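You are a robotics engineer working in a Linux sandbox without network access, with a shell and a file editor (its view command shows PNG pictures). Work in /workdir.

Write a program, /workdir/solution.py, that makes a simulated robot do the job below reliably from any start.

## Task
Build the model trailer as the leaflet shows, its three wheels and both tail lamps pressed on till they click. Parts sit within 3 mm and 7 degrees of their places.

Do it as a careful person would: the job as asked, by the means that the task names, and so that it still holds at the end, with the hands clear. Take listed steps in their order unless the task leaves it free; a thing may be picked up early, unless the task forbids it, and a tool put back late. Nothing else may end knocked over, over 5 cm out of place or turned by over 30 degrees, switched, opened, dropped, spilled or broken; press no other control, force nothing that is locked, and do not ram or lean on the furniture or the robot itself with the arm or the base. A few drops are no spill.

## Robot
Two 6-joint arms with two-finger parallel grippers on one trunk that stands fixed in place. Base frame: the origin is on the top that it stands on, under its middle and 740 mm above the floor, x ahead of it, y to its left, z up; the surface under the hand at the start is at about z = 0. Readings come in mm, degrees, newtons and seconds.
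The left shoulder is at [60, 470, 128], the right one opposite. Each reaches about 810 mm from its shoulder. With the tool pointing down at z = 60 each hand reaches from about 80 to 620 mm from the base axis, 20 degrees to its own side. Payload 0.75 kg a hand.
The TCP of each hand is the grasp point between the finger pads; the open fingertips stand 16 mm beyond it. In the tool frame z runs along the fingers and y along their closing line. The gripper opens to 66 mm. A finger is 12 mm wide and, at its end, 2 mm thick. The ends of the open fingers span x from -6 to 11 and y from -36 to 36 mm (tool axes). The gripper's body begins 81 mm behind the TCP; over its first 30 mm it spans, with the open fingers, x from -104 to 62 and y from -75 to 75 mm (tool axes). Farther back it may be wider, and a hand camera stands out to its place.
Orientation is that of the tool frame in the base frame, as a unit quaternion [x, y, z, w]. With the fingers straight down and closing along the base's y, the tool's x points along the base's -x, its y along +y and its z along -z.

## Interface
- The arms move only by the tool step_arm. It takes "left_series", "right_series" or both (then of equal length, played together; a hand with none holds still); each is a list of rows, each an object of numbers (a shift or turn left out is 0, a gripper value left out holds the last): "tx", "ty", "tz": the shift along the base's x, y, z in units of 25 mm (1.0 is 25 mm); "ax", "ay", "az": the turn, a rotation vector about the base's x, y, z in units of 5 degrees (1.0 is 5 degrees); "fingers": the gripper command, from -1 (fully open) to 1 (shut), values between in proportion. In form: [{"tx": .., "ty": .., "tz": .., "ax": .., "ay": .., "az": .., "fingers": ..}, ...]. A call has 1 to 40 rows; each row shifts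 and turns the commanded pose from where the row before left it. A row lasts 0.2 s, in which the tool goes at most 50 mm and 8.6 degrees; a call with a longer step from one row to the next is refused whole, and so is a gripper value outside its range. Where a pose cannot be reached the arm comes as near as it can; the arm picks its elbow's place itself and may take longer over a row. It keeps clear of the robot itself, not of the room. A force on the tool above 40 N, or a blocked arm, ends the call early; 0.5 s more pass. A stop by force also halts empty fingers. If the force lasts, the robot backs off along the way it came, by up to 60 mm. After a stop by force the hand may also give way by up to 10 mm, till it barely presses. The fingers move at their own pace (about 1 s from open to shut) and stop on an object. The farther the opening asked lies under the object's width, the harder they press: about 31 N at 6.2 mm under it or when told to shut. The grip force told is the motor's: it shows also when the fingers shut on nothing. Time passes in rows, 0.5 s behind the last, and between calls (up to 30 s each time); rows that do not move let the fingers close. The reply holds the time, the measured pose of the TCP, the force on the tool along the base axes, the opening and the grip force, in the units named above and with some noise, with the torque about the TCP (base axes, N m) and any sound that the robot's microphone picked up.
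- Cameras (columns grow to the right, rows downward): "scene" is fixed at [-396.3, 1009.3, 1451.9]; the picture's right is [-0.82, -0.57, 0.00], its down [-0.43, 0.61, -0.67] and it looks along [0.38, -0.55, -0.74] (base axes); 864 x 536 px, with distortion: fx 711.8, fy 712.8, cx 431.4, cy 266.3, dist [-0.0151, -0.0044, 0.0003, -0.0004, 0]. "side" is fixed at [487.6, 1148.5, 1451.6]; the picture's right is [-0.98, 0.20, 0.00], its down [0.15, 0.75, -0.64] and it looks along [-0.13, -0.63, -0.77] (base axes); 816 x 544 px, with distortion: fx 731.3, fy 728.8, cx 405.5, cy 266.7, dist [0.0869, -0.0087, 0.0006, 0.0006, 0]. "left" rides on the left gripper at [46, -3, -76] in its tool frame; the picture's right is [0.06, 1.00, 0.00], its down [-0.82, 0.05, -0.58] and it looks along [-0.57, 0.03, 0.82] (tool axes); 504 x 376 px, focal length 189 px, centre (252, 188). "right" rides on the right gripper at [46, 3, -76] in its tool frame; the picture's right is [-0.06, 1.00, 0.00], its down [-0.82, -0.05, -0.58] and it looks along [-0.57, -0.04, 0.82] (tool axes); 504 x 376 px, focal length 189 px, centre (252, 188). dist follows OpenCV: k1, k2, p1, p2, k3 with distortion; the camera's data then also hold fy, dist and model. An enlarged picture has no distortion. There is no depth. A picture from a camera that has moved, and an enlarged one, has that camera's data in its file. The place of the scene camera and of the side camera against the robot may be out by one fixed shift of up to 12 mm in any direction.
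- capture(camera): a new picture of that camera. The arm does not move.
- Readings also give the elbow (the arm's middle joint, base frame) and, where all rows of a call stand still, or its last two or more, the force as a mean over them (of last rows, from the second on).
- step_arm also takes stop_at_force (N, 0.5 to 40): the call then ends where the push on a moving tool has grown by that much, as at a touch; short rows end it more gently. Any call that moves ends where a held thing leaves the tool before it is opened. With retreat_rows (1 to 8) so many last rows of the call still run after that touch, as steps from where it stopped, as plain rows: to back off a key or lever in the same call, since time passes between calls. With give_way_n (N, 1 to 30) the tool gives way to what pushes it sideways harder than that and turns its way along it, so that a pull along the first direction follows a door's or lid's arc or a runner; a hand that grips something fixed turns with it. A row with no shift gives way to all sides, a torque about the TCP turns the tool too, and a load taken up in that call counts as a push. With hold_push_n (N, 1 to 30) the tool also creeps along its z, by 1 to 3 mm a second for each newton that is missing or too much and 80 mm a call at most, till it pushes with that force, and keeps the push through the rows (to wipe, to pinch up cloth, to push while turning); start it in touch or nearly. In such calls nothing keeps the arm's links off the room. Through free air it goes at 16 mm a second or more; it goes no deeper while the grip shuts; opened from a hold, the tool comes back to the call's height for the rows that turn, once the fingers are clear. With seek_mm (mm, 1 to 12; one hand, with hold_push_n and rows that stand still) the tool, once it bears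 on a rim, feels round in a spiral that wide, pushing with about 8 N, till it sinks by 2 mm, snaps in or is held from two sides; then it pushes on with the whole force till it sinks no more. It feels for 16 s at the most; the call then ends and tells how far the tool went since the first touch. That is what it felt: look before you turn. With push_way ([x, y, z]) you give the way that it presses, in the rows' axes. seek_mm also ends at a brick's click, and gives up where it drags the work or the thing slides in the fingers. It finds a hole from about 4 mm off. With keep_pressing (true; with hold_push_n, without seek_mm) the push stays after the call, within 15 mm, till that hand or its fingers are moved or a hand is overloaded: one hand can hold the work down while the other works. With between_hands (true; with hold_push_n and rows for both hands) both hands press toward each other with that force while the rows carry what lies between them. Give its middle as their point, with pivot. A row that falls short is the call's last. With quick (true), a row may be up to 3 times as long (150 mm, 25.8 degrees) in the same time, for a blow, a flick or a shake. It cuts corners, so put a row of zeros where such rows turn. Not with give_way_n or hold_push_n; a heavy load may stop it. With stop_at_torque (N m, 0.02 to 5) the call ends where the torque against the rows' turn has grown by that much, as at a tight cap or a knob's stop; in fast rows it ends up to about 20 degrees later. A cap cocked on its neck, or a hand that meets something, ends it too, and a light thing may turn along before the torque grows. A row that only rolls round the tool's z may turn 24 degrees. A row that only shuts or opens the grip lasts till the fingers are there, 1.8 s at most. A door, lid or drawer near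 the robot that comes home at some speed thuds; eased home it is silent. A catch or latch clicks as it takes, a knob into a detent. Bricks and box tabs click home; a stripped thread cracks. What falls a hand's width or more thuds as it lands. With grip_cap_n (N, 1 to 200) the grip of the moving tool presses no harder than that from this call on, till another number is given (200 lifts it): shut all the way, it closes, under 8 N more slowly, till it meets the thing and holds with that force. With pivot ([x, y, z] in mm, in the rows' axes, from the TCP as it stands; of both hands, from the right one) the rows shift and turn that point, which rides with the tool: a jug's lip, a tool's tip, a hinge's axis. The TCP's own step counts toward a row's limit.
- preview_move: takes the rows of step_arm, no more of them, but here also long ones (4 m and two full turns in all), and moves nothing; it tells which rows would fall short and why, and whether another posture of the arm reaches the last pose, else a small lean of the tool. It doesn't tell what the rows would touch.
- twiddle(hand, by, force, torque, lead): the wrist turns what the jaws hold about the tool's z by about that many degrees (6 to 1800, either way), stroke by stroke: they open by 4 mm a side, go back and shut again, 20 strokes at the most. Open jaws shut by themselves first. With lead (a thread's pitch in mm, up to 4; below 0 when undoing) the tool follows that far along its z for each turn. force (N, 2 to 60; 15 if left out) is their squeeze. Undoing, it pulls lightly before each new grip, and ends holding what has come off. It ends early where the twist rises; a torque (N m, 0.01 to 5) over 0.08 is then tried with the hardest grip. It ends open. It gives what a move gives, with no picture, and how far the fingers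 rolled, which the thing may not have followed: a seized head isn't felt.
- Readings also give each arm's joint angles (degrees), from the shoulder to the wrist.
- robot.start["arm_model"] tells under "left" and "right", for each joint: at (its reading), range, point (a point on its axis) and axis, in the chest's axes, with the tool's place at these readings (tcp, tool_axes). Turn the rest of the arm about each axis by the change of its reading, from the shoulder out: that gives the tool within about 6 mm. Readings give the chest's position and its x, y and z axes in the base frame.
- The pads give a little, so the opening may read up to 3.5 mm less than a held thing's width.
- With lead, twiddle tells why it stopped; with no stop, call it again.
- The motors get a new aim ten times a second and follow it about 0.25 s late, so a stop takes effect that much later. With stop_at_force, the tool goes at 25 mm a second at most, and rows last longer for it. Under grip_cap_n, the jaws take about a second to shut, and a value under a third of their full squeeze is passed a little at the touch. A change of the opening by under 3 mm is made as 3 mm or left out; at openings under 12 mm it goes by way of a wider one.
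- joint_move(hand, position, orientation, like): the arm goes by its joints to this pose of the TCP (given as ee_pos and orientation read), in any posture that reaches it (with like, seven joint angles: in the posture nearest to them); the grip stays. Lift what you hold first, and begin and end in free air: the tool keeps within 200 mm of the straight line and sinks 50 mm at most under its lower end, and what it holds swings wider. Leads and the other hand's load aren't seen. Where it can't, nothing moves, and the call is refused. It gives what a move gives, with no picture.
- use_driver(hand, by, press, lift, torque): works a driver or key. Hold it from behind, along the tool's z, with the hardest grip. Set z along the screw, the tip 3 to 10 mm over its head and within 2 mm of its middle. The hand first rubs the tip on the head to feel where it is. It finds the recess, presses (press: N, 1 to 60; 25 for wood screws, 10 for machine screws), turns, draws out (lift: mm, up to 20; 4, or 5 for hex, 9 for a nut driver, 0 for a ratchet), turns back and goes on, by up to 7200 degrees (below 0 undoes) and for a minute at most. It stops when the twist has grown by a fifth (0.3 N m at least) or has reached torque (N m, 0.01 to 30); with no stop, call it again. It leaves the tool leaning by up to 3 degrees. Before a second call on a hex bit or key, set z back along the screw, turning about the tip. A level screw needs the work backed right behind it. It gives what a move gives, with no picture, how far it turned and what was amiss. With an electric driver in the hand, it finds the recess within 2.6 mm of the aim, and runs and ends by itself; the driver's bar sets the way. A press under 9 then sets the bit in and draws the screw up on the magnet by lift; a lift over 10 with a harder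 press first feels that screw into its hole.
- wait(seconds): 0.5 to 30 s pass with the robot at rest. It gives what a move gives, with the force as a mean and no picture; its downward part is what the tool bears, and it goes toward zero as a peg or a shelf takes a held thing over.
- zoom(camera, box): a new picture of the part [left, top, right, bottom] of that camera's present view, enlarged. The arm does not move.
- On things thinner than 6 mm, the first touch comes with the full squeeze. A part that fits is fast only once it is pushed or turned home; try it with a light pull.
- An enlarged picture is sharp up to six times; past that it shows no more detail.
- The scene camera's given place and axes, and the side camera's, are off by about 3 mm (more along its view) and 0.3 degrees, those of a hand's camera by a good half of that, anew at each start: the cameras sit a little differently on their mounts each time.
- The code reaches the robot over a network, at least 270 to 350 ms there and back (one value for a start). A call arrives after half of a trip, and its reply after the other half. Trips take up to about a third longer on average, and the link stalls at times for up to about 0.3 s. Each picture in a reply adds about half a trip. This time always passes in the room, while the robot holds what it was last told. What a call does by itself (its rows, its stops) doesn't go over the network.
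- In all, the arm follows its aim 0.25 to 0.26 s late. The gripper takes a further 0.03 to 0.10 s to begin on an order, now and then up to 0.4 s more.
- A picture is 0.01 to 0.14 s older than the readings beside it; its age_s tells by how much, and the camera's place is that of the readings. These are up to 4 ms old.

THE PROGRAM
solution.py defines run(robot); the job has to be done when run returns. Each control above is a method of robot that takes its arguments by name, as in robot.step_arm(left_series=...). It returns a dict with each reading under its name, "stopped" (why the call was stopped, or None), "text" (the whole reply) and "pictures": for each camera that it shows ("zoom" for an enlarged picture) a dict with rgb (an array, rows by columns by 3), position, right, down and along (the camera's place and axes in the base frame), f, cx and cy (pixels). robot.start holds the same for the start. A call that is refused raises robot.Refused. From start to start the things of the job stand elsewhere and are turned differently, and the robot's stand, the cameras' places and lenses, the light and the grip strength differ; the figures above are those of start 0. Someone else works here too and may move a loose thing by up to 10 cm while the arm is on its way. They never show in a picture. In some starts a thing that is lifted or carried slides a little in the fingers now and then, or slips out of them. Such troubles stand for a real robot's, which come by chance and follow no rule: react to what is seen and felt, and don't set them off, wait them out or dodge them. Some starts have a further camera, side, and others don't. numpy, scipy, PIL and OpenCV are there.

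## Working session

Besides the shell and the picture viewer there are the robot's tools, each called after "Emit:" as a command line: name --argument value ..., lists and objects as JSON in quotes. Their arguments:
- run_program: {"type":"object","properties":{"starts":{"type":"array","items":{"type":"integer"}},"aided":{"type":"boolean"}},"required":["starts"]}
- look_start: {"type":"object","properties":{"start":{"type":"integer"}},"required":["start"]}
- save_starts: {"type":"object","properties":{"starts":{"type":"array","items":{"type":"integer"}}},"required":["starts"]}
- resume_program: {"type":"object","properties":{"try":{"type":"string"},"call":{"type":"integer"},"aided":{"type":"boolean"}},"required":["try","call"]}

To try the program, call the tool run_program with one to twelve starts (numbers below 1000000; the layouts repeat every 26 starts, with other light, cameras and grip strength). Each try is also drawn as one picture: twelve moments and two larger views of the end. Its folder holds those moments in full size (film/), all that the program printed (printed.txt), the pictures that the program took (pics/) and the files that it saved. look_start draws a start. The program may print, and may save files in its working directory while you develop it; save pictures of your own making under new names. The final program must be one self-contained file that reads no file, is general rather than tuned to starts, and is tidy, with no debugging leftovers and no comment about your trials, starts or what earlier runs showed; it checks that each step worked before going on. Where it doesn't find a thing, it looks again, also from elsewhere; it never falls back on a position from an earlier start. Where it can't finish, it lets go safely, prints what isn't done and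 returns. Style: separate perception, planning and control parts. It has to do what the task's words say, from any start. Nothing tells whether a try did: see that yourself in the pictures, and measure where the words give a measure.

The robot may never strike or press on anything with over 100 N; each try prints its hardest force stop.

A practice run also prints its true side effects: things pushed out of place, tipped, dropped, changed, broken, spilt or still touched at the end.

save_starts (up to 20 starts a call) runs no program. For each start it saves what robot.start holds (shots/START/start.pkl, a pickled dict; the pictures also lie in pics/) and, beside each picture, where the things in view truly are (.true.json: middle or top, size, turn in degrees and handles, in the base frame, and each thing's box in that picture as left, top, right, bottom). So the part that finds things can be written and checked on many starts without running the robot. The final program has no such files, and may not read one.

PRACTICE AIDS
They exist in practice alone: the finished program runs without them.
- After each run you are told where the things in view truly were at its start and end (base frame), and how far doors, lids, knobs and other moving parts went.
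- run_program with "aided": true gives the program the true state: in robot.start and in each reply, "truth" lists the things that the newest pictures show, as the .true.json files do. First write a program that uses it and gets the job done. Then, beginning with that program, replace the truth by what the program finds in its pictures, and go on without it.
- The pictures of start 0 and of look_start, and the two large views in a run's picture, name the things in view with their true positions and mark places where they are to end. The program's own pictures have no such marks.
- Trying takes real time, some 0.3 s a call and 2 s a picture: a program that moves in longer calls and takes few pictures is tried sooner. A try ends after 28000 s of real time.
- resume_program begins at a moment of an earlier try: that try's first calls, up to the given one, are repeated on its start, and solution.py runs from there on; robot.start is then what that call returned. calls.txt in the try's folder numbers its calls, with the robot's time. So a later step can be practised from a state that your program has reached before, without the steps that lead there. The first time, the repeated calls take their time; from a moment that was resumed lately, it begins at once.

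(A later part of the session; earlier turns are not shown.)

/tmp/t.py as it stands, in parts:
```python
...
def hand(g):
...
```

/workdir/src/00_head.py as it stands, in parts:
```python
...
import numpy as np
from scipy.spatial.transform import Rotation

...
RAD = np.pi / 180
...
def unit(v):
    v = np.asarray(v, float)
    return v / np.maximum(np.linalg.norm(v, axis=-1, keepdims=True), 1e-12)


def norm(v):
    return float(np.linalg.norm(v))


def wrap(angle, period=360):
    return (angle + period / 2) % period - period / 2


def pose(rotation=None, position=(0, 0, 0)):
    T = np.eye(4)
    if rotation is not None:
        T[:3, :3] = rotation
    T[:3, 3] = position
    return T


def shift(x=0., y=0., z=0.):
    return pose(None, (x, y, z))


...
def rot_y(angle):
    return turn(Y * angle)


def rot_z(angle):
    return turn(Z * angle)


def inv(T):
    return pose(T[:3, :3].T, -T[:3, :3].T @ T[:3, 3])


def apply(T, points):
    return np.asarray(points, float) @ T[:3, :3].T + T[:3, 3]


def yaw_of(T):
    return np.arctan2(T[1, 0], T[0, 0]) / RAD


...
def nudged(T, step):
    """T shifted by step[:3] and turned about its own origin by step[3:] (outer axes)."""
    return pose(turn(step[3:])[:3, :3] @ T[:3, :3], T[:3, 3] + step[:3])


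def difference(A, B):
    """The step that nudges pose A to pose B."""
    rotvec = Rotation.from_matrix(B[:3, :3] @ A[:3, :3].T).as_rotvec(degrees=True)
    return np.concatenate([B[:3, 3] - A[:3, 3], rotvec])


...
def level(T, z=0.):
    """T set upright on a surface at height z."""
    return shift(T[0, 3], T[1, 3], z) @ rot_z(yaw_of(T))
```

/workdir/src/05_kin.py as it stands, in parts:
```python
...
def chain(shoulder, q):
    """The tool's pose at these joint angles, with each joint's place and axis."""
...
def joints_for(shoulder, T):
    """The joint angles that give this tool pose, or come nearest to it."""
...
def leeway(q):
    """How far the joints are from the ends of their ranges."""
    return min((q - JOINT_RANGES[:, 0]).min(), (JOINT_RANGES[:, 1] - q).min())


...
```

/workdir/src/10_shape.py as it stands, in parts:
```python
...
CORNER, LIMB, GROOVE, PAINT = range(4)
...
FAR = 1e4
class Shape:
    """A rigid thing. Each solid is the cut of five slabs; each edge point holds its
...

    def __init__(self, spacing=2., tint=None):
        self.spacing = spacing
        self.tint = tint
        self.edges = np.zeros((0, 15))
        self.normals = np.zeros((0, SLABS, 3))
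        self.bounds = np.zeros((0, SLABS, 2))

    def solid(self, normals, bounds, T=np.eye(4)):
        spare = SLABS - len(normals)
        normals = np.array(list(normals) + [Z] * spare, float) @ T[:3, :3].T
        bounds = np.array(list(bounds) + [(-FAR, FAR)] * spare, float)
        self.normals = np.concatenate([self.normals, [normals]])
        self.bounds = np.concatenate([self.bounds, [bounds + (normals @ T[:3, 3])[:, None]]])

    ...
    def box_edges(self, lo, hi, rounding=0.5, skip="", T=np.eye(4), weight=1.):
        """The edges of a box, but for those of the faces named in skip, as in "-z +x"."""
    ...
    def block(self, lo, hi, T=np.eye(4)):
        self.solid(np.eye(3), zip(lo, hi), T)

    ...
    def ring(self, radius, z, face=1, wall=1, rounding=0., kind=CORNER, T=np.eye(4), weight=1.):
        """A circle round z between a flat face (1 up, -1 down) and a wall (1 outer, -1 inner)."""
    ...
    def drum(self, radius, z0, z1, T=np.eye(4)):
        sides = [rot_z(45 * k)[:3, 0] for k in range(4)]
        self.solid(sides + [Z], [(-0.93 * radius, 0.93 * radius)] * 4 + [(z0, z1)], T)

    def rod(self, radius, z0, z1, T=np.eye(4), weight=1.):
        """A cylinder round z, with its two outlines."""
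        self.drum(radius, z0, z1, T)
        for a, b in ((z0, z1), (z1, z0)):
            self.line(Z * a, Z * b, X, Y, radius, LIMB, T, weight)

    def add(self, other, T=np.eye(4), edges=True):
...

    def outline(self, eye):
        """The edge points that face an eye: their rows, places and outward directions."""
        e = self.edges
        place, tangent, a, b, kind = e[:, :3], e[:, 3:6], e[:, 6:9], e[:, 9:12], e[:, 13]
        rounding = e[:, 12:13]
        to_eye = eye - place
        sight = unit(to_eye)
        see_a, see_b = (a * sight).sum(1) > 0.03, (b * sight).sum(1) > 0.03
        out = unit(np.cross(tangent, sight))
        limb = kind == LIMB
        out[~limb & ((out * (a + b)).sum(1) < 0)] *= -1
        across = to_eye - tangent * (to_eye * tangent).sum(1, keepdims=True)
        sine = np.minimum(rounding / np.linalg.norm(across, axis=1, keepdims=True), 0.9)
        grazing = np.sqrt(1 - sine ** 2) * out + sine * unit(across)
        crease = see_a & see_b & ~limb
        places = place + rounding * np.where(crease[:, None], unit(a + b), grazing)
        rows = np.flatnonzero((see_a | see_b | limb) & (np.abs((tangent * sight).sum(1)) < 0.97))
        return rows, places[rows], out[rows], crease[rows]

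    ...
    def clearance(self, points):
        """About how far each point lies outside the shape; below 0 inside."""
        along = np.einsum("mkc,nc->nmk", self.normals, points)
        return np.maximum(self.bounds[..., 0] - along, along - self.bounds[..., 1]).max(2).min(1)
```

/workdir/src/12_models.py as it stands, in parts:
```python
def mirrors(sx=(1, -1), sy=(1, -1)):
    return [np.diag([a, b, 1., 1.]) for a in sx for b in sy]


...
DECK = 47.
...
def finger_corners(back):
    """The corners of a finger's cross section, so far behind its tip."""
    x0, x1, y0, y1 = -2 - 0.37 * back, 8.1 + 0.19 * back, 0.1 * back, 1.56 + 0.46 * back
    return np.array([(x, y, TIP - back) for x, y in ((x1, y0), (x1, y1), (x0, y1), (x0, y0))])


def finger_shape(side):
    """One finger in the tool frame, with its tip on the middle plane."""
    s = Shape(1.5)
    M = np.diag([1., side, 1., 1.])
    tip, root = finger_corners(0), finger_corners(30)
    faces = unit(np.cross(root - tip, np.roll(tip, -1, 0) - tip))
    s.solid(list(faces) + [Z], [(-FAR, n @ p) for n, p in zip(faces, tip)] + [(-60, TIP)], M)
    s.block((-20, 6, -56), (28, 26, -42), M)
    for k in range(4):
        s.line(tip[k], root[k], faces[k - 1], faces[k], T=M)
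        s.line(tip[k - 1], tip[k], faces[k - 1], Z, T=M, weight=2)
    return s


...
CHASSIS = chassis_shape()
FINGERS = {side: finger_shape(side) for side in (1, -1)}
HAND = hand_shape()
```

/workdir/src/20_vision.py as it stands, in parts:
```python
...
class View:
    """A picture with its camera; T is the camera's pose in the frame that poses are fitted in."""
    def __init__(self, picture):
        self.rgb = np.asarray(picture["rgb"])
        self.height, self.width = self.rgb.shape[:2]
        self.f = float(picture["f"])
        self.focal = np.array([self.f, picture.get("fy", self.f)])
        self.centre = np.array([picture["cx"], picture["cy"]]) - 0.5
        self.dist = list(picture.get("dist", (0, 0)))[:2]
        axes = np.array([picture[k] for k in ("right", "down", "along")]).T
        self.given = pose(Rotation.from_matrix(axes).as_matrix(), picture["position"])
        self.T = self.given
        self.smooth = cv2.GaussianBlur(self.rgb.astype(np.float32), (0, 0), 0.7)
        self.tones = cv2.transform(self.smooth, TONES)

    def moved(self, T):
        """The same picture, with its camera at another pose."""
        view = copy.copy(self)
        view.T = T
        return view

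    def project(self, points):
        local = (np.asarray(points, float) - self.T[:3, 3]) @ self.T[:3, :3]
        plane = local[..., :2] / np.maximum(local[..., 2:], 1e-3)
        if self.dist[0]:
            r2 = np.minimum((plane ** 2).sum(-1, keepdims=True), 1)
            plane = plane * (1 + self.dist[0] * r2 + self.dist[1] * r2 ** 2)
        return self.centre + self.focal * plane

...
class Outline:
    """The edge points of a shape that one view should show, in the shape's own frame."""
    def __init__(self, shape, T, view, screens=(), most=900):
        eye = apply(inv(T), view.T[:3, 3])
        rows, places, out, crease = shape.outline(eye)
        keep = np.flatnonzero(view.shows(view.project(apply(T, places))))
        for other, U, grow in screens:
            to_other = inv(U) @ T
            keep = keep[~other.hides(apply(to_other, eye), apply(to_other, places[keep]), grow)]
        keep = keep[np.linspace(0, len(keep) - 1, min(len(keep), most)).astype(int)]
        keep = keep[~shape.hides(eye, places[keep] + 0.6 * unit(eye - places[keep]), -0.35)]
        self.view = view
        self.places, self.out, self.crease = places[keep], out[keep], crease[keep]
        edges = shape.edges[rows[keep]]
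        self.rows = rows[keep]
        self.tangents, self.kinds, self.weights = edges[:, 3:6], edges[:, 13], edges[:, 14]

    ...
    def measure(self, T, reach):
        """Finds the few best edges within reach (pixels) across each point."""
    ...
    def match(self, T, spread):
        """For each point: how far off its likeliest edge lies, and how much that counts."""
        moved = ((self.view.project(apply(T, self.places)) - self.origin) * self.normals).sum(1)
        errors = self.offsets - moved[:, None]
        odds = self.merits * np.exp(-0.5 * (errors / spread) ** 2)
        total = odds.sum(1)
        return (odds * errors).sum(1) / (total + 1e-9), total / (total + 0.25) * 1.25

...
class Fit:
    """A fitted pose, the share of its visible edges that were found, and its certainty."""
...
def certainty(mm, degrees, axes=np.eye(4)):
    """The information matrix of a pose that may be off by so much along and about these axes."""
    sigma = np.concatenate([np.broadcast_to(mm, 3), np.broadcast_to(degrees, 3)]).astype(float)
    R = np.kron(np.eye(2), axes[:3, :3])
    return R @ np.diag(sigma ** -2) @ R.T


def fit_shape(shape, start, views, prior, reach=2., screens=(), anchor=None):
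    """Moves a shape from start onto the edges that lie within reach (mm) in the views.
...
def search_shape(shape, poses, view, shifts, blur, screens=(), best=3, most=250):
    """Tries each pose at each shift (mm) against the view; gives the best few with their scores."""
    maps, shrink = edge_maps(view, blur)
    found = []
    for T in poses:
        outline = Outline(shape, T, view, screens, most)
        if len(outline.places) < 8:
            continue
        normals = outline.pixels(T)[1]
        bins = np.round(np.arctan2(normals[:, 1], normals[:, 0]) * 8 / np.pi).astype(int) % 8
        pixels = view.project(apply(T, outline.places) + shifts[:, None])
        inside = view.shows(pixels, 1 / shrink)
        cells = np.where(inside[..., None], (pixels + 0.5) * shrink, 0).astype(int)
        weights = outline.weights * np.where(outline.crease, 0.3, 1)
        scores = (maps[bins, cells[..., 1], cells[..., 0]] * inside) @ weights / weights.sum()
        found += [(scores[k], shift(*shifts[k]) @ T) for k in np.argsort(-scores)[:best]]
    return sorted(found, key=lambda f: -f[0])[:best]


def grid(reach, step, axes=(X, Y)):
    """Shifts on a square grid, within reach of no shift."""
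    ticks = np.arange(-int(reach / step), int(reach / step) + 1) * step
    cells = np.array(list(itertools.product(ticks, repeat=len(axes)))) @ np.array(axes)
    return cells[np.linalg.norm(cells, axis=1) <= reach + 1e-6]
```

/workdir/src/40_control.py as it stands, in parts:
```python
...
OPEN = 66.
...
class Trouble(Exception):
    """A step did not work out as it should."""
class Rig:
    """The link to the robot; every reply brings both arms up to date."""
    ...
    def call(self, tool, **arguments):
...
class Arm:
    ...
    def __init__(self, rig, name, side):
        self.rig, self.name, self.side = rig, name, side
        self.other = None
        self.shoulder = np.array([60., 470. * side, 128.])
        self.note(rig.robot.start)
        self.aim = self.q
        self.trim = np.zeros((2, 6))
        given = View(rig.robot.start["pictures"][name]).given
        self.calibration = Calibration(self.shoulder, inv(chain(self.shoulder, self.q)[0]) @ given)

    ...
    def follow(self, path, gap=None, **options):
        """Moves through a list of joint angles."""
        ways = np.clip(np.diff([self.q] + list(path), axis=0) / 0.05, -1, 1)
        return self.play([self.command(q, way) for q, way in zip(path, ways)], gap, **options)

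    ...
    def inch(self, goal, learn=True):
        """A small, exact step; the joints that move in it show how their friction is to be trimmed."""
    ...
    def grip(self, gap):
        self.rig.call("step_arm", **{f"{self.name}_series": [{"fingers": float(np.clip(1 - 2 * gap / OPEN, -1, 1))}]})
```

```bash
cd /workdir && cat > src/25_calib.py <<'E'
# =============================================================================
# Perception: where the hands and their cameras truly are
# =============================================================================

class Calibration:
    """The errors of an arm's readings: the offsets of its joints, and how far its base, its
    fingers and its camera sit off their given places."""

    JOINTS, BASE, TOOL, CAMERA = slice(0, 6), slice(6, 12), slice(12, 15), slice(15, 18)
    SPREAD = np.array([1, 0.6, 0.8, 3, 2, 5] + [2, 2, 2, 0.5, 0.5, 0.01] + [1.2, 1.2, 1] + [0.2, 0.2, 0.1])

    def __init__(self, shoulder, given_mount):
        self.shoulder, self.given_mount = shoulder, given_mount
        self.camera_shift = np.zeros(3)
        self.set(np.zeros(len(self.SPREAD)))

    def set(self, errors):
        self.errors = errors.copy()
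        self.base = nudged(shift(*self.shoulder), errors[self.BASE])
        self.mount = nudged(self.given_mount, np.concatenate([self.camera_shift, errors[self.CAMERA]]))

    def tool(self, q):
        return self.base @ chain(np.zeros(3), q + self.errors[self.JOINTS])[0] @ shift(*self.errors[self.TOOL])

    def joints(self, T):
        flange = inv(self.base) @ T @ shift(*-self.errors[self.TOOL])
        return joints_for(np.zeros(3), flange) - self.errors[self.JOINTS]

    def tool_in(self, view):
        """The true pose of the tool when the hand camera took this view."""
        return self.tool(joints_for(self.shoulder, view.given @ inv(self.given_mount)))

    def fit_fingers(self, finger_views):
        """Finds the camera's place on the hand from (view, opening) pairs of the fingers."""
        views = {side: [view.moved(shift(0, -side * gap / 2) @ self.given_mount, ()) for view, gap in finger_views]
                 for side in FINGERS}
        prior = certainty(3, 0.02)
        T = np.eye(4)
        for reach in (4, 1.5, 1):
            fits = [fit_shape(FINGERS[side], T, views[side], prior, reach) for side in FINGERS]
            total = prior + sum(f.information for f in fits)
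            T = nudged(T, np.linalg.solve(total, sum(f.information @ difference(T, f.T) for f in fits)))
        if min(f.support for f in fits) < 0.6:
            return False
        self.camera_shift = -T[:3, 3]
        self.set(self.errors)
        return True


def calibrate(sightings, chassis):
    """Finds the errors that make all sightings show one level chassis. A sighting holds a
    calibration, a view and the chassis' fit in it. Gives the chassis and each sighting's misfit."""
    calibrations = list(dict.fromkeys(c for c, _, _ in sightings))
    floor = np.diag([0.15] * 3 + [0.03] * 3) ** 2
    weights = [np.linalg.cholesky(np.linalg.inv(np.linalg.inv(f.information) + floor)).T for _, _, f in sightings]
    count = 6 * len(sightings)

    def placed(x):
        return nudged(chassis, np.array([x[0], x[1], 0, 0, 0, x[2]]))

    def misfits(x):
        for c, errors in zip(calibrations, np.split(x[3:], len(calibrations))):
            c.set(errors)
        seen = [w @ difference(placed(x), c.tool_in(view) @ c.mount @ inv(view.T) @ f.T)
                for w, (c, view, f) in zip(weights, sightings)]
        return np.concatenate(seen + [c.errors / c.SPREAD for c in calibrations])

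    x = np.concatenate([np.zeros(3)] + [c.errors for c in calibrations])
    for robust in (1e3, 4, 2):
        now = misfits(x)
        slopes = np.array([(misfits(x + step) - now) / 1e-3 for step in 1e-3 * np.eye(len(x))])
        trust = np.ones(len(now))
        trust[:count] = 1 / (1 + (now[:count] / robust) ** 2)
        x = x - np.linalg.solve(slopes * trust @ slopes.T, slopes * trust @ now)
    return placed(x), np.linalg.norm(misfits(x)[:count].reshape(-1, 6), axis=1)


E
cat > src/14_parts.py <<'E'
# =============================================================================
# The loose parts. Each frame lies in the middle of the underside; a wheel's lies
# in the middle of the tyre, with the stub pointing down.
# =============================================================================

def rounded(length, width, height, rounding, spacing=1.2):
    s = Shape(spacing)
    lo, hi = np.array([-length / 2, -width / 2, 0]), np.array([length / 2, width / 2, height])
    s.box_edges(lo, hi, rounding)
    s.block(lo + 0.25 * rounding, hi - 0.25 * rounding)
    return s


def wheel_shape():
    s = Shape(1.5)
    s.rod(26.2, -9.3, 9.3, weight=0.5)
    for face, rim in ((1, 13.4), (-1, 14)):
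        s.ring(26.2, face * 9.5, face, 1, 0.5, weight=0.5)
        s.ring(rim, face * 10.1, face, kind=PAINT)
    s.rod(2, -20, -10, weight=2)
    s.ring(2, -21, -1, 1, 0.5)
    return s


def mudguard_shape():
    s = Shape(1.5)
    s.box((-18, -12, 14), (18, 12, 18), 0.1, "-x +x")
    top, foot = np.array([18, 0, 18]), np.array([32.3, 0, 4])
    slope = unit(foot - top)
    for M in mirrors(sy=(1,)):
        s.box((32.3, -12, 0), (46, 12, 4), 0.2, "-x", M)
        s.ring(2.95, 4, 1, -1, 0.1, T=M @ shift(39))
        s.box((0, -12, -4), (norm(foot - top), 12, 0), 0.1, "-x +x",
              M @ pose(np.array([slope, Y, np.cross(slope, Y)]).T, top))
        s.line(top - 12 * Y, top + 12 * Y, Z, np.cross(slope, Y), T=M)
    return s


def can_shape():
    s = rounded(14, 29, 34.4, 3)
    s.box((-1.3, -8.7, 37.4), (1.3, 8.7, 39.5), 0.7, weight=0.5)
    return s


def bottle_shape():
    s = Shape(1.2)
    s.rod(10, 1, 25)
    s.drum(7, 0, 31)
    s.ring(10, 0, -1, 1, 1)
    s.ring(10, 33, 1, 1, 8.6)
    s.rod(2.9, 33, 37)
    s.ring(2.9, 38, 1, 1, 0.3)
    return s


def rack_shape():
    s = Shape(2.5)
    for M in mirrors():
        s.box((-6, -6, 0), (6, 6, 8), 0.7, "-x -y", M @ shift(75, 43))
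        s.ring(3, 8, 1, -1, 0.2, T=M @ shift(75, 43))
        s.box((29, 25.5, 8), (39, 29, 13), 0.5, "", M, 0.5)
        s.box((35.5, 10, 8), (39, 20, 13), 0.5, "", M, 0.5)
    for y in (-43, 43):
        s.box((-69, y - 5, 0), (69, y + 5, 8), 0.8, "-x +x")
    for x in (-75, -34, 0, 34, 75):
        s.box((x - 5, -38, 0), (x + 5, 38, 8), 0.8, "-y +y")
    return s


class Kind:
    """A sort of part. A grip is a point between the fingertips, the closing axis and the width
    there; a rest is a pose in which the part stays put on a level surface."""

    def __init__(self, name, shape, colour, grips, rests=(np.eye(4),), turns=2):
        self.name, self.shape, self.colour, self.grips, self.rests = name, shape, colour, grips, rests
        self.symmetries = [rot_z(360 * k / turns) for k in range(turns)]
        self.round = turns > 2
        self.points = shape.surface()
        self.middle = (self.points.min(0) + self.points.max(0)) / 2
        self.radius = np.linalg.norm(self.points - self.middle, axis=1).max()


WHEEL = Kind("wheel", wheel_shape(), None, [((0, 0, 2), Y, 52.4), ((18, 0, 0), Z, 20)],
             [shift(z=26) @ rot_y(90), shift(z=10) @ rot_y(180)], 24)
MUDGUARD = Kind("mudguard", mudguard_shape(), None, [((0, 0, 16), Y, 24)])
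LAMP = Kind("tail lamp", rounded(12, 18, 14.5, 2), None, [((0, 0, 8), Y, 18)])
CHEST = Kind("tool chest", rounded(44, 28, 24, 2.6), None, [((0, 0, 15), Y, 28), ((0, 0, 15), X, 44)], turns=1)
CAN = Kind("jerry can", can_shape(), None, [((0, 0, 25), Y, 29), ((0, 0, 25), X, 14)])
BOTTLE = Kind("gas bottle", bottle_shape(), None, [((0, 0, 20), Y, 20)], turns=24)
LONG_BOARD = Kind("long board", rounded(139, 4, 32, 1, 1.5), None, [((0, 0, 22), Y, 4)])
SHORT_BOARD = Kind("short board", rounded(75, 4, 32, 1), None, [((0, 0, 22), Y, 4)])
RACK = Kind("roof rack", rack_shape(), None, [((0, 0, 4), X, 10)])
TENT = Kind("tent case", rounded(70, 50, 20, 4.3), None, [((0, 0, 11), Y, 50)])


E
cat > src/42_routes.py <<'E'
# =============================================================================
# Planning: clear ways for the hands
# =============================================================================

DOWN = np.diag([-1., 1, -1, 1])
LOOSE_TOP = 60.


def room_shape():
    """What stands on the table besides the job: the trunk, the arms' bases and the leaflet's stand."""
    s = Shape()
    s.drum(48, 0, 1000)
    for side in (1, -1):
        s.drum(75, 0, 170, shift(60, 470 * side))
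        s.drum(110, 0, 25, shift(60, 470 * side))
    s.solid([unit((1, 0, -0.4)), Y, Z], [(475, FAR), (-280, 230), (0, 340)])
    return s


ROOM = room_shape()


def lattice(*ticks):
    return np.array(list(itertools.product(*ticks)), float)


HAND_POINTS = np.vstack([lattice((-25, 25), (-75, -40, 0, 40, 75), (-81, -111)),
                         lattice((-104, -65), (-30, 0, 30), (-85, -140)),
                         lattice((62,), (-15, 15), (-70, -111)),
                         lattice((-35, 35), (-35, 35), (-150, -190, -230))])


def finger_points(gap, backs=(0, 3, 7, 12, 18, 25, 33, 42, 52, 62)):
    corners = np.array([finger_corners(back) for back in backs])
    points = np.concatenate([corners + share * (corners[:, ::-1] - corners) for share in (0, 0.2, 0.4)])
    points = points.reshape(-1, 3) + Y * gap / 2
    return np.vstack([points, points * (1, -1, 1)])


def hand_points(gap):
    return np.vstack([HAND_POINTS, finger_points(gap, (0, 30, 60))[::3]])


def within_reach(arm, T, reach=594.):
    """T, drawn toward the shoulder as far as the arm's length asks."""
    wrist = apply(T, -LINKS[5][:3, 3]) - arm.shoulder
    excess = norm(wrist[:2]) - np.sqrt(max(reach ** 2 - wrist[2] ** 2, 0))
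    return shift(*-max(excess, 0) * unit(wrist[:2])) @ T


def elbow_room(arm, T, load=()):
    """How far the hand at T, with these points of its load, is from the room and the other hand."""
    points = apply(T, np.vstack([hand_points(arm.gap), *load]))
    others = apply(arm.other.tool, hand_points(arm.other.gap))
    return min(ROOM.clearance(points).min(), cdist(points, others).min() - 15)


def viewpoint(arm, target, bearing, slant, distance, roll=0., offset=20.):
    """The tool pose whose camera sees a target at offset degrees from the fingers' direction. It
    looks slant degrees off the vertical and bearing degrees off the line from the shoulder."""
    line = np.asarray(target, float) - arm.shoulder
    sight = rot_z(np.arctan2(line[1], line[0]) / RAD + bearing) @ rot_y(-slant) @ DOWN @ rot_z(roll)
    return shift(*target) @ sight @ shift(z=-distance) @ rot_y(offset) @ shift(*-arm.calibration.mount[:3, 3])


def route(arm, goal, floor, load=()):
    """Joint angles that lead to a pose: up till everything is above floor, across, and down."""
    points = np.vstack([hand_points(OPEN), *load])

    def raised(T, height):
        return within_reach(arm, shift(z=max(0, height - apply(T, points)[:, 2].min())) @ T)

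    def rise(T, height):
        lift = raised(T, height)[2, 3] - T[2, 3]
        return [arm.joints(within_reach(arm, shift(z=z) @ T)) for z in np.linspace(0, lift, int(lift / 20 + 1.99))[1:]]

    def sweep(a, b, height):
        count = int((np.abs(b - a) / (4, 4, 5, 7, 7, 7)).max()) + 1
        path = []
        for q in np.linspace(a, b, count + 1)[1:]:
            higher = arm.joints(raised(arm.calibration.tool(q), height - 3))
            path.append(q + wrap(higher - q))
        return path

    best = None
    for height, tuck in ((0, 0), (0, 25), (50, 0), (50, 25), (50, 45), (120, 45)):
        up = [arm.q] + rise(arm.tool, floor + height)
        down = rise(goal, floor + height)[::-1] + [arm.joints(goal)]
        middle = (up[-1] + down[0]) / 2 + np.array([0, -0.8, 1, 0, -0.2, 0]) * tuck
        across = sweep(up[-1], middle, floor + height) + sweep(middle, down[0], floor + height)
        room = [elbow_room(arm, arm.calibration.tool(q), load) for q in [up[-1]] + across]
        if best is None or min(room) > best[0]:
            best = min(room), up[1:] + across + down[1:]
        if min(room) >= min(15, room[0], room[-1]) - 1:
            break
    return best[1]


E
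cat > src/30_eyes.py <<'E'
# =============================================================================
# Perception: looking for the chassis and the parts with the hand cameras
# =============================================================================

def hand_screens(tool, gap):
    """The parts of a hand that may stand between a camera and a thing."""
    return [(FINGERS[side], tool @ shift(0, side * gap / 2), 1.2) for side in FINGERS] + [(HAND, tool, 2)]


def look(arm, points, margin=8.):
    """An enlarged picture of the hand camera that holds these points, with a margin in pixels."""
    camera = arm.lens.moved(arm.tool @ arm.calibration.mount)
    size = np.array([camera.width, camera.height], float)
    pixels = np.clip(camera.project(points), 0, size)
    half = size * np.clip(((np.ptp(pixels, axis=0) + 2 * margin) / size).max(), 1 / 6, 1) / 2
    middle = np.clip((pixels.min(0) + pixels.max(0)) / 2, half, size - half)
    box = np.round(np.concatenate([middle - half, middle + half])).tolist()
    view = View(arm.rig.call("zoom", camera=arm.name, box=box)["pictures"]["zoom"])
    arm.q = joints_for(arm.shoulder, view.given @ inv(arm.calibration.given_mount))
    screens = hand_screens(arm.tool, arm.gap) + hand_screens(arm.other.tool, arm.other.gap)
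    return view.moved(arm.tool @ arm.calibration.mount, screens)


def search_chassis(trailer, view, centre, reach, yaws, prior):
    """The best fit of the chassis, with its middle within reach of centre, at one of these yaws."""
    poses = [shift(*centre[:2]) @ rot_z(yaw) @ shift(57) for yaw in yaws]
    scale = view.f / norm(view.T[:3, 3] - (*centre[:2], DECK))
    found = search_shape(trailer, poses, view, grid(reach, 5), max(1.5, 3.5 * scale), best=6)
    return max((fit_shape(trailer, T, [view], prior, 6) for _, T in found), key=lambda f: f.support, default=Fit(poses[0]))


E
python - <<'E'
s=open('/workdir/src/20_vision.py').read()
s=s.replace('''    def moved(self, T):
        """The same picture, with its camera at another pose."""
        view = copy.copy(self)
        view.T = T
''','''    def moved(self, T, screens=None):
        """The same picture with its camera at another pose. Screens are the (shape, pose, margin)
        of things that block the view."""
        view = copy.copy(self)
        view.T = T
        view.screens = self.screens if screens is None else list(screens)
''').replace("        self.T = self.given\n","        self.T = self.given\n        self.screens = []\n")
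s=s.replace("for other, U, grow in screens:","for other, U, grow in view.screens + list(screens):")
s=s.replace("found += [(scores[k], shift(*shifts[k]) @ T) for k in np.argsort(-scores)[:best]]","found.append((scores.max(), shift(*shifts[scores.argmax()]) @ T))")
open('/workdir/src/20_vision.py','w').write(s)
s=open('/workdir/src/00_head.py').read()
s=s.replace("from scipy.spatial.transform","from scipy.spatial.distance import cdist\nfrom scipy.spatial.transform")
open('/workdir/src/00_head.py','w').write(s)
s=open('/workdir/src/10_shape.py').read()
s=s.replace(", tint=None","").replace("        self.tint = tint\n","")
s=s.replace('''    def outline(self, eye):''','''    def surface(self):
        """The places of the edge points on the surface."""
        e = self.edges[self.edges[:, 13] == CORNER]
        return e[:, :3] + e[:, 12:13] * (e[:, 6:9] + e[:, 9:12])

    def outline(self, eye):''')
open('/workdir/src/10_shape.py','w').write(s)
s=open('/workdir/src/12_models.py').read()
s=s.replace("finger_corners(30)","finger_corners(20)")
open('/workdir/src/12_models.py','w').write(s)
s=open('/workdir/src/40_control.py').read()
s=s.replace('''        given = View(rig.robot.start["pictures"][name]).given
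        self.calibration = Calibration(self.shoulder, inv(chain(self.shoulder, self.q)[0]) @ given)''','''        self.lens = View(rig.robot.start["pictures"][name])
        self.calibration = Calibration(self.shoulder, inv(chain(self.shoulder, self.q)[0]) @ self.lens.given)''')
open('/workdir/src/40_control.py','w').write(s)
E
cat > src/60_job.py <<'E'
# =============================================================================
# The job
# =============================================================================

WORK_SPOT = np.array([290., 0., DECK])
# Views of the chassis (bearing, slant, distance, roll) that work all joints of an arm.
CALIBRATION_VIEWS = [(0, 50, 420, 0), (0, 25, 250, 0), (0, 15, 250, 90), (0, 5, 250, 155),
                     (35, 45, 290, 0), (-35, 45, 290, 0), (0, 15, 250, -90)]


class Builder:
    def __init__(self, robot):
        self.rig = Rig(robot)
        self.trailer = Shape().add(CHASSIS)
        self.chassis = None
        self.loose = []

    def go(self, arm, goal, gap=None, load=(), floor=115.):
        stopped = arm.follow(route(arm, goal, floor, load), gap)
        if stopped:
            raise Trouble(f"the {arm.name} arm stopped: {stopped}")

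    def park(self, arm):
        self.go(arm, shift(300, 400 * arm.side, 220) @ DOWN)

    def chassis_points(self):
        return apply(self.chassis, CHASSIS.surface()[::20])

    def measure_fingers(self, arm):
        views = []
        for gap in (OPEN, 20.):
            arm.grip(gap)
            views.append((look(arm, apply(arm.tool, finger_points(OPEN, (0, 10)))), gap))
        arm.grip(OPEN)
        return arm.calibration.fit_fingers(views)

    def sight_chassis(self, arm):
        """Fits of the chassis from the calibration views of one arm."""
        sightings = []
        for bearing, slant, distance, roll in CALIBRATION_VIEWS:
            middle = WORK_SPOT if self.chassis is None else apply(self.chassis, (-30, 0, DECK))
            goal = within_reach(arm, viewpoint(arm, middle, bearing * arm.side, slant, distance, roll * arm.side))
            if leeway(arm.joints(goal)) < 0 or elbow_room(arm, goal) < 25:
                continue
            self.go(arm, goal, OPEN)
            loose = certainty(20, 5)
            if self.chassis is None:
                view = look(arm, middle + grid(220, 110))
                fit = search_chassis(self.trailer, view, middle, 160, range(0, 360, 4), loose)
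            else:
                view = look(arm, self.chassis_points())
                fit = fit_shape(self.trailer, self.chassis, [view], loose, 6)
                if fit.support < 0.75:
                    centre = apply(self.chassis, -57 * X)
                    fit = search_chassis(self.trailer, view, centre, 130, yaw_of(self.chassis) + np.arange(-45, 46, 3), loose)
            fit = fit_shape(self.trailer, fit.T, [view], loose, 1.5)
            trace("sight", arm.name, fit.support, fit.count, view=view, items=[(self.trailer, fit.T)])
            if fit.support > 0.72 and fit.count > 100:
                sightings.append((arm.calibration, view, fit))
                self.chassis = calibrate(sightings, level(fit.T))[0]
        return sightings

    def calibrate_arms(self):
        for _ in range(3):
            sightings = []
            for arm in self.rig.arms:
                self.park(arm.other)
                self.park(arm)
                ok = self.measure_fingers(arm)
                trace("fingers", ok, arm.calibration.camera_shift)
                sightings += self.sight_chassis(arm)
            self.chassis, misfits = calibrate(sightings, self.chassis)
            trace("calibrated", misfits, self.chassis[:2, 3], yaw_of(self.chassis), *[a.calibration.errors for a in self.rig.arms])
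            if misfits.max() < 8:
                return


E
cat > dev/hooks.py <<'E'
# development hooks: appended to the sources for practice runs only
import os as _os, pickle as _pickle, time as _time, traceback as _tb
np.set_printoptions(precision=2,suppress=True,linewidth=220)
_S=dict(n=0,t=0.,pic=0,t0=_time.time(),truth={},k=0)
def _fmt(a):
    if isinstance(a,(float,np.floating)): return f'{a:.2f}'
    return str(a)
def trace(*a,view=None,items=(),views=(),dump=None):
    tag=''
    vs=([view] if view is not None else [])+list(views)
    if vs or dump is not None:
        _os.makedirs('ov',exist_ok=True); _S['k']+=1; tag=f" [ov{_S['k']}]"
    if vs:
        ims=[]
        for v in vs:
            im=(255*(v.rgb/255.)**0.65).astype(np.uint8)
            for shape,T in items:
                o=Outline(shape,T,v,[(s,U,0.) for s,U in items if U is not T])
                if len(o.places)==0: continue
                o.measure(T,4); e,t=o.match(T,1.0)
                for p,w in zip(o.origin,t): cv2.circle(im,(int(p[0]*16),int(p[1]*16)),12,(0,255,0) if w>0.5 else (255,0,0),-1,cv2.LINE_AA,4)
            ims.append(cv2.resize(im,(504,376)))
        cv2.imwrite(f"ov/{_S['k']}.jpg",np.hstack(ims)[...,::-1])
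    if vs or dump is not None:
        _pickle.dump(dict(a=[_fmt(x) for x in a],views=[(v.pic,v.T,[(U,g) for s,U,g in v.screens[:6]]) for v in vs],poses=[T for s,T in items],dump=dump),open(f"ov/{_S['k']}.pkl",'wb'))
    open('out.txt','a').write(f"#{_S['n']} {_S['t']:.0f}s "+' '.join(_fmt(x) for x in a)+tag+'\n')
_call=Rig.call
def _logged(self,tool,**kw):
    _S['n']+=1
    try: r=_call(self,tool,**kw)
    except Trouble as e: trace('REFUSED',e); raise
    _S['t']=r.get('time',_S['t'])
    for t in r.get('truth') or []: _S['truth'].setdefault(t['name'],{})[_S['n']]=_S['truth'].get(t['name'],{}).get(_S['n'],[])+[t]
    for p in (r.get('pictures') or {}).values():
        _S['pic']+=1; _os.makedirs('raw',exist_ok=True); p['pic']=_S['pic']
        q=dict(p); q['rgb']=cv2.imencode('.png',np.asarray(p['rgb']))[1]; q['truth']=r.get('truth'); _pickle.dump(q,open(f"raw/{_S['pic']}.pkl",'wb'))
    extra=[l for l in r['text'].split('\n') if not l.startswith(('time','left_','right_','chest','taken','truth'))]
    if (extra or r['stopped']) and tool not in('zoom','capture'): trace('TEXT',r['stopped'],' | '.join(extra)[:400])
    if 'left_ee_pos' in r:
        with open('log.pkl','ab') as f: _pickle.dump((_S['n'],tool,kw,{k:v for k,v in r.items() if k not in('pictures','truth','text')}),f)
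    return r
Rig.call=_logged
_vinit=View.__init__
def _vi(self,p): _vinit(self,p); self.pic=p.get('pic')
View.__init__=_vi
def snap(b,point,half=110,cam='side',name='snap'):
    v=View(b.rig.robot.start['pictures'][cam]) if cam in b.rig.robot.start.get('pictures',{}) else _S['fixed'][cam]
    c=v.project(point); h=half*v.f/norm(v.T[:3,3]-point)
    r=b.rig.call('zoom',camera=cam,box=[c[0]-1.34*h,c[1]-h,c[0]+1.34*h,c[1]+h]); trace(name,view=View(r['pictures']['zoom']))
E
cat > dev/mk.sh <<'E'
#!/bin/bash
# usage: mk.sh [experiment file]  -> solution.py with dev hooks
cd /workdir; { echo "import os; os.environ['OMP_NUM_THREADS']=os.environ['OPENBLAS_NUM_THREADS']='1'"; cat src/*.py dev/hooks.py $1; } > solution.py; python -c "import solution"
E
chmod +x dev/mk.sh; cat > /tmp/x1.py <<'E'
def run(robot):
    b=Builder(robot); b.calibrate_arms(); rng=np.random.default_rng(0)
    for arm in b.rig.arms[::-1]:
        for k,(x,y) in enumerate(((190,280),(400,290),(300,430))):
            g=shift(x,y*arm.side,0)@DOWN@shift(z=-340)@rot_y(14)@shift(*-arm.calibration.mount[:3,3])
            b.go(arm,g); v=look(arm,apply(arm.tool@arm.calibration.mount,[(-60,-95,100),(60,-10,100)])); trace('survey',arm.name,arm.joints(g),difference(arm.tool,g),view=v)
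        b.park(arm)
    arm=b.rig.left
    g0=shift(250,0,130)@rot_z(-60)@rot_y(-10)@DOWN
    for k in range(8):
        g=nudged(g0,rng.uniform(-1,1,6)*[3,3,3,1,1,1])
        b.go(arm,shift(z=30)@g) if k==0 else arm.line(shift(z=30)@g)
        arm.line(shift(z=8)@g); trace('line',difference(arm.tool,shift(z=8)@g))
        for z in (6,4,2,2,2,2,-2):
            q=arm.q; m=arm.inch(shift(z=z)@g); trace('inch',z,m,'want',arm.joints(shift(z=z)@g)-q,'got',arm.q-q)
    trace('trim',arm.trim)
    b.park(arm)
E
dev/mk.sh /tmp/x1.py
```

```text
(no output)
```

Emit:
run_program --starts '[3,12,14]' --aided true

```text
start 3: the program ran to its end; ended at 224 s after 129 calls; force stops 0; side effects: none; picture: runs/009_start3/film.png
truly, at the start (base frame, mm): trailer chassis middle [347.0, -32.0, 46.0], turned 33.0 degrees; trailer mudguard middle [350.0, 322.0, 15.0], turned -90.0 degrees; long side board middle [420.0, 300.0, 22.0], turned -90.0 degrees; short end board middle [420.0, 174.0, 22.0], turned -90.0 degrees; jerry can middle [266.0, -283.0, 26.0], turned -91.0 degrees; trailer mudguard middle [205.0, 283.0, 13.0], turned -156.0 degrees; long side board middle [480.0, 300.0, 22.0], turned -90.0 degrees; short end board middle [480.0, 174.0, 22.0], turned -90.0 degrees; jerry can middle [199.0, -277.0, 7.0], turned 100.0 degrees; model gas bottle middle [195.0, -307.0, 19.0], turned 84.0 degrees; model tool chest middle [330.0, -314.0, 18.0], turned -91.0 degrees; roof rack middle [439.0, -386.0, 21.0], turned -91.0 degrees; roof tent case middle [329.0, -434.0, 16.0], turned -91.0 degrees; trailer wheel middle [286.0, 343.0, 32.0], turned -90.0 degrees; trailer wheel middle [286.0, 258.0, 32.0], turned -90.0 degrees; trailer wheel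 middle [286.0, 173.0, 32.0], turned -90.0 degrees
truly, at the end (base frame, mm): trailer chassis middle [347.0, -32.0, 46.0], turned 33.0 degrees; trailer mudguard middle [350.0, 322.0, 15.0], turned -90.0 degrees; long side board middle [420.0, 300.0, 22.0], turned -90.0 degrees; short end board middle [420.0, 174.0, 22.0], turned -90.0 degrees; jerry can middle [266.0, -283.0, 26.0], turned -91.0 degrees; trailer mudguard middle [205.0, 283.0, 13.0], turned -156.0 degrees; long side board middle [480.0, 300.0, 22.0], turned -90.0 degrees; short end board middle [480.0, 174.0, 22.0], turned -90.0 degrees; jerry can middle [199.0, -277.0, 7.0], turned 100.0 degrees; model gas bottle middle [195.0, -307.0, 19.0], turned 84.0 degrees; model tool chest middle [330.0, -314.0, 18.0], turned -91.0 degrees; roof rack middle [439.0, -386.0, 21.0], turned -91.0 degrees; roof tent case middle [329.0, -434.0, 16.0], turned -91.0 degrees; trailer wheel middle [286.0, 343.0, 32.0], turned -90.0 degrees; trailer wheel middle [286.0, 258.0, 32.0], turned -90.0 degrees; trailer wheel middle [286.0, 173.0, 32.0], turned -90.0 degrees

start 12: the program ran to its end; ended at 216 s after 129 calls; force stops 0; side effects: none; picture: runs/009_start12/film.png
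truly, at the start (base frame, mm): trailer chassis middle [341.0, -18.0, 46.0], turned 172.0 degrees; trailer mudguard middle [350.0, 322.0, 15.0], turned -90.0 degrees; long side board middle [420.0, 300.0, 22.0], turned -90.0 degrees; short end board middle [420.0, 174.0, 22.0], turned -90.0 degrees; jerry can middle [291.0, -276.0, 26.0], turned -89.0 degrees; trailer mudguard middle [192.0, 167.0, 12.0], turned 163.0 degrees; long side board middle [480.0, 300.0, 22.0], turned -90.0 degrees; short end board middle [480.0, 174.0, 22.0], turned -90.0 degrees; jerry can middle [191.0, -302.0, 20.0], turned -172.0 degrees; model gas bottle middle [292.0, -378.0, 25.0], turned -89.0 degrees; model tool chest middle [356.0, -305.0, 18.0], turned -89.0 degrees; roof rack middle [467.0, -374.0, 21.0], turned -89.0 degrees; roof tent case middle [357.0, -425.0, 16.0], turned -89.0 degrees; trailer wheel middle [286.0, 343.0, 32.0], turned -90.0 degrees; trailer wheel middle [286.0, 258.0, 32.0], turned -90.0 degrees; trailer wheel middle [286.0, 173.0, 32.0], turned -90.0 degrees
truly, at the end (base frame, mm): trailer chassis middle [397.0, 47.0, 46.0], turned 176.0 degrees; trailer mudguard middle [350.0, 322.0, 15.0], turned -90.0 degrees; long side board middle [420.0, 300.0, 22.0], turned -90.0 degrees; short end board middle [420.0, 174.0, 22.0], turned -90.0 degrees; jerry can middle [291.0, -276.0, 26.0], turned -89.0 degrees; trailer mudguard middle [192.0, 167.0, 12.0], turned 163.0 degrees; long side board middle [480.0, 300.0, 22.0], turned -90.0 degrees; short end board middle [480.0, 174.0, 22.0], turned -90.0 degrees; jerry can middle [191.0, -302.0, 20.0], turned -172.0 degrees; model gas bottle middle [292.0, -378.0, 25.0], turned -89.0 degrees; model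 tool chest middle [356.0, -305.0, 18.0], turned -89.0 degrees; roof rack middle [467.0, -374.0, 21.0], turned -89.0 degrees; roof tent case middle [357.0, -425.0, 16.0], turned -89.0 degrees; trailer wheel middle [286.0, 343.0, 32.0], turned -90.0 degrees; trailer wheel middle [286.0, 258.0, 32.0], turned -90.0 degrees; trailer wheel middle [286.0, 173.0, 32.0], turned -90.0 degrees

start 14: the program crashed; ended at 56 s after 27 calls; force stops 0; side effects: none; picture: runs/009_start14/film.png
truly, at the start (base frame, mm): trailer chassis middle [228.0, -30.0, 46.0], turned -3.0 degrees; trailer mudguard middle [250.0, 372.0, 15.0], turned -90.0 degrees; long side board middle [320.0, 350.0, 22.0], turned -90.0 degrees; short end board middle [320.0, 224.0, 22.0], turned -90.0 degrees; jerry can middle [182.0, -226.0, 26.0], turned -91.0 degrees; trailer mudguard middle [100.0, 259.0, 12.0], turned 47.0 degrees; long side board middle [380.0, 350.0, 22.0], turned -90.0 degrees; short end board middle [380.0, 224.0, 22.0], turned -90.0 degrees; jerry can middle [116.0, -209.0, 20.0], turned -58.0 degrees; model gas bottle middle [181.0, -328.0, 25.0], turned -91.0 degrees; model tool chest middle [247.0, -257.0, 18.0], turned -91.0 degrees; roof rack middle [356.0, -328.0, 21.0], turned -91.0 degrees; roof tent case middle [245.0, -377.0, 16.0], turned -91.0 degrees; trailer wheel middle [185.0, 393.0, 32.0], turned -90.0 degrees; trailer wheel middle [185.0, 308.0, 32.0], turned -90.0 degrees; trailer wheel middle [185.0, 223.0, 32.0], turned -90.0 degrees
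truly, at the end (base frame, mm): trailer chassis middle [228.0, -30.0, 46.0], turned -3.0 degrees; trailer mudguard middle [250.0, 372.0, 15.0], turned -90.0 degrees; long side board middle [320.0, 350.0, 22.0], turned -90.0 degrees; short end board middle [320.0, 224.0, 22.0], turned -90.0 degrees; jerry can middle [182.0, -226.0, 26.0], turned -91.0 degrees; trailer mudguard middle [100.0, 259.0, 12.0], turned 47.0 degrees; long side board middle [380.0, 350.0, 22.0], turned -90.0 degrees; short end board middle [380.0, 224.0, 22.0], turned -90.0 degrees; jerry can middle [116.0, -209.0, 20.0], turned -58.0 degrees; model gas bottle middle [181.0, -328.0, 25.0], turned -91.0 degrees; model tool chest middle [247.0, -257.0, 18.0], turned -91.0 degrees; roof rack middle [356.0, -328.0, 21.0], turned -91.0 degrees; roof tent case middle [245.0, -377.0, 16.0], turned -91.0 degrees; trailer wheel middle [185.0, 393.0, 32.0], turned -90.0 degrees; trailer wheel middle [185.0, 308.0, 32.0], turned -90.0 degrees; trailer wheel middle [185.0, 223.0, 32.0], turned -90.0 degrees
Traceback (most recent call last):
  File "solution.py", line 1169, in run
    b=Builder(robot); b.calibrate_arms(); rng=np.random.default_rng(0)
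                      ~~~~~~~~~~~~~~~~^^
  File "solution.py", line 1112, in calibrate_arms
    sightings += self.sight_chassis(arm)
                 ~~~~~~~~~~~~~~~~~~^^^^^
  File "solution.py", line 1086, in sight_chassis
    self.go(arm, goal, OPEN)
    ~~~~~~~^^^^^^^^^^^^^^^^^
  File "solution.py", line 1062, in go
    raise Trouble(f"the {arm.name} arm stopped: {stopped}")
<run_path>.Trouble: the right arm stopped: stopped in row 12 (right hand): the arm was blocked (upper arm on something outside); the commanded pose is now the measured one
```

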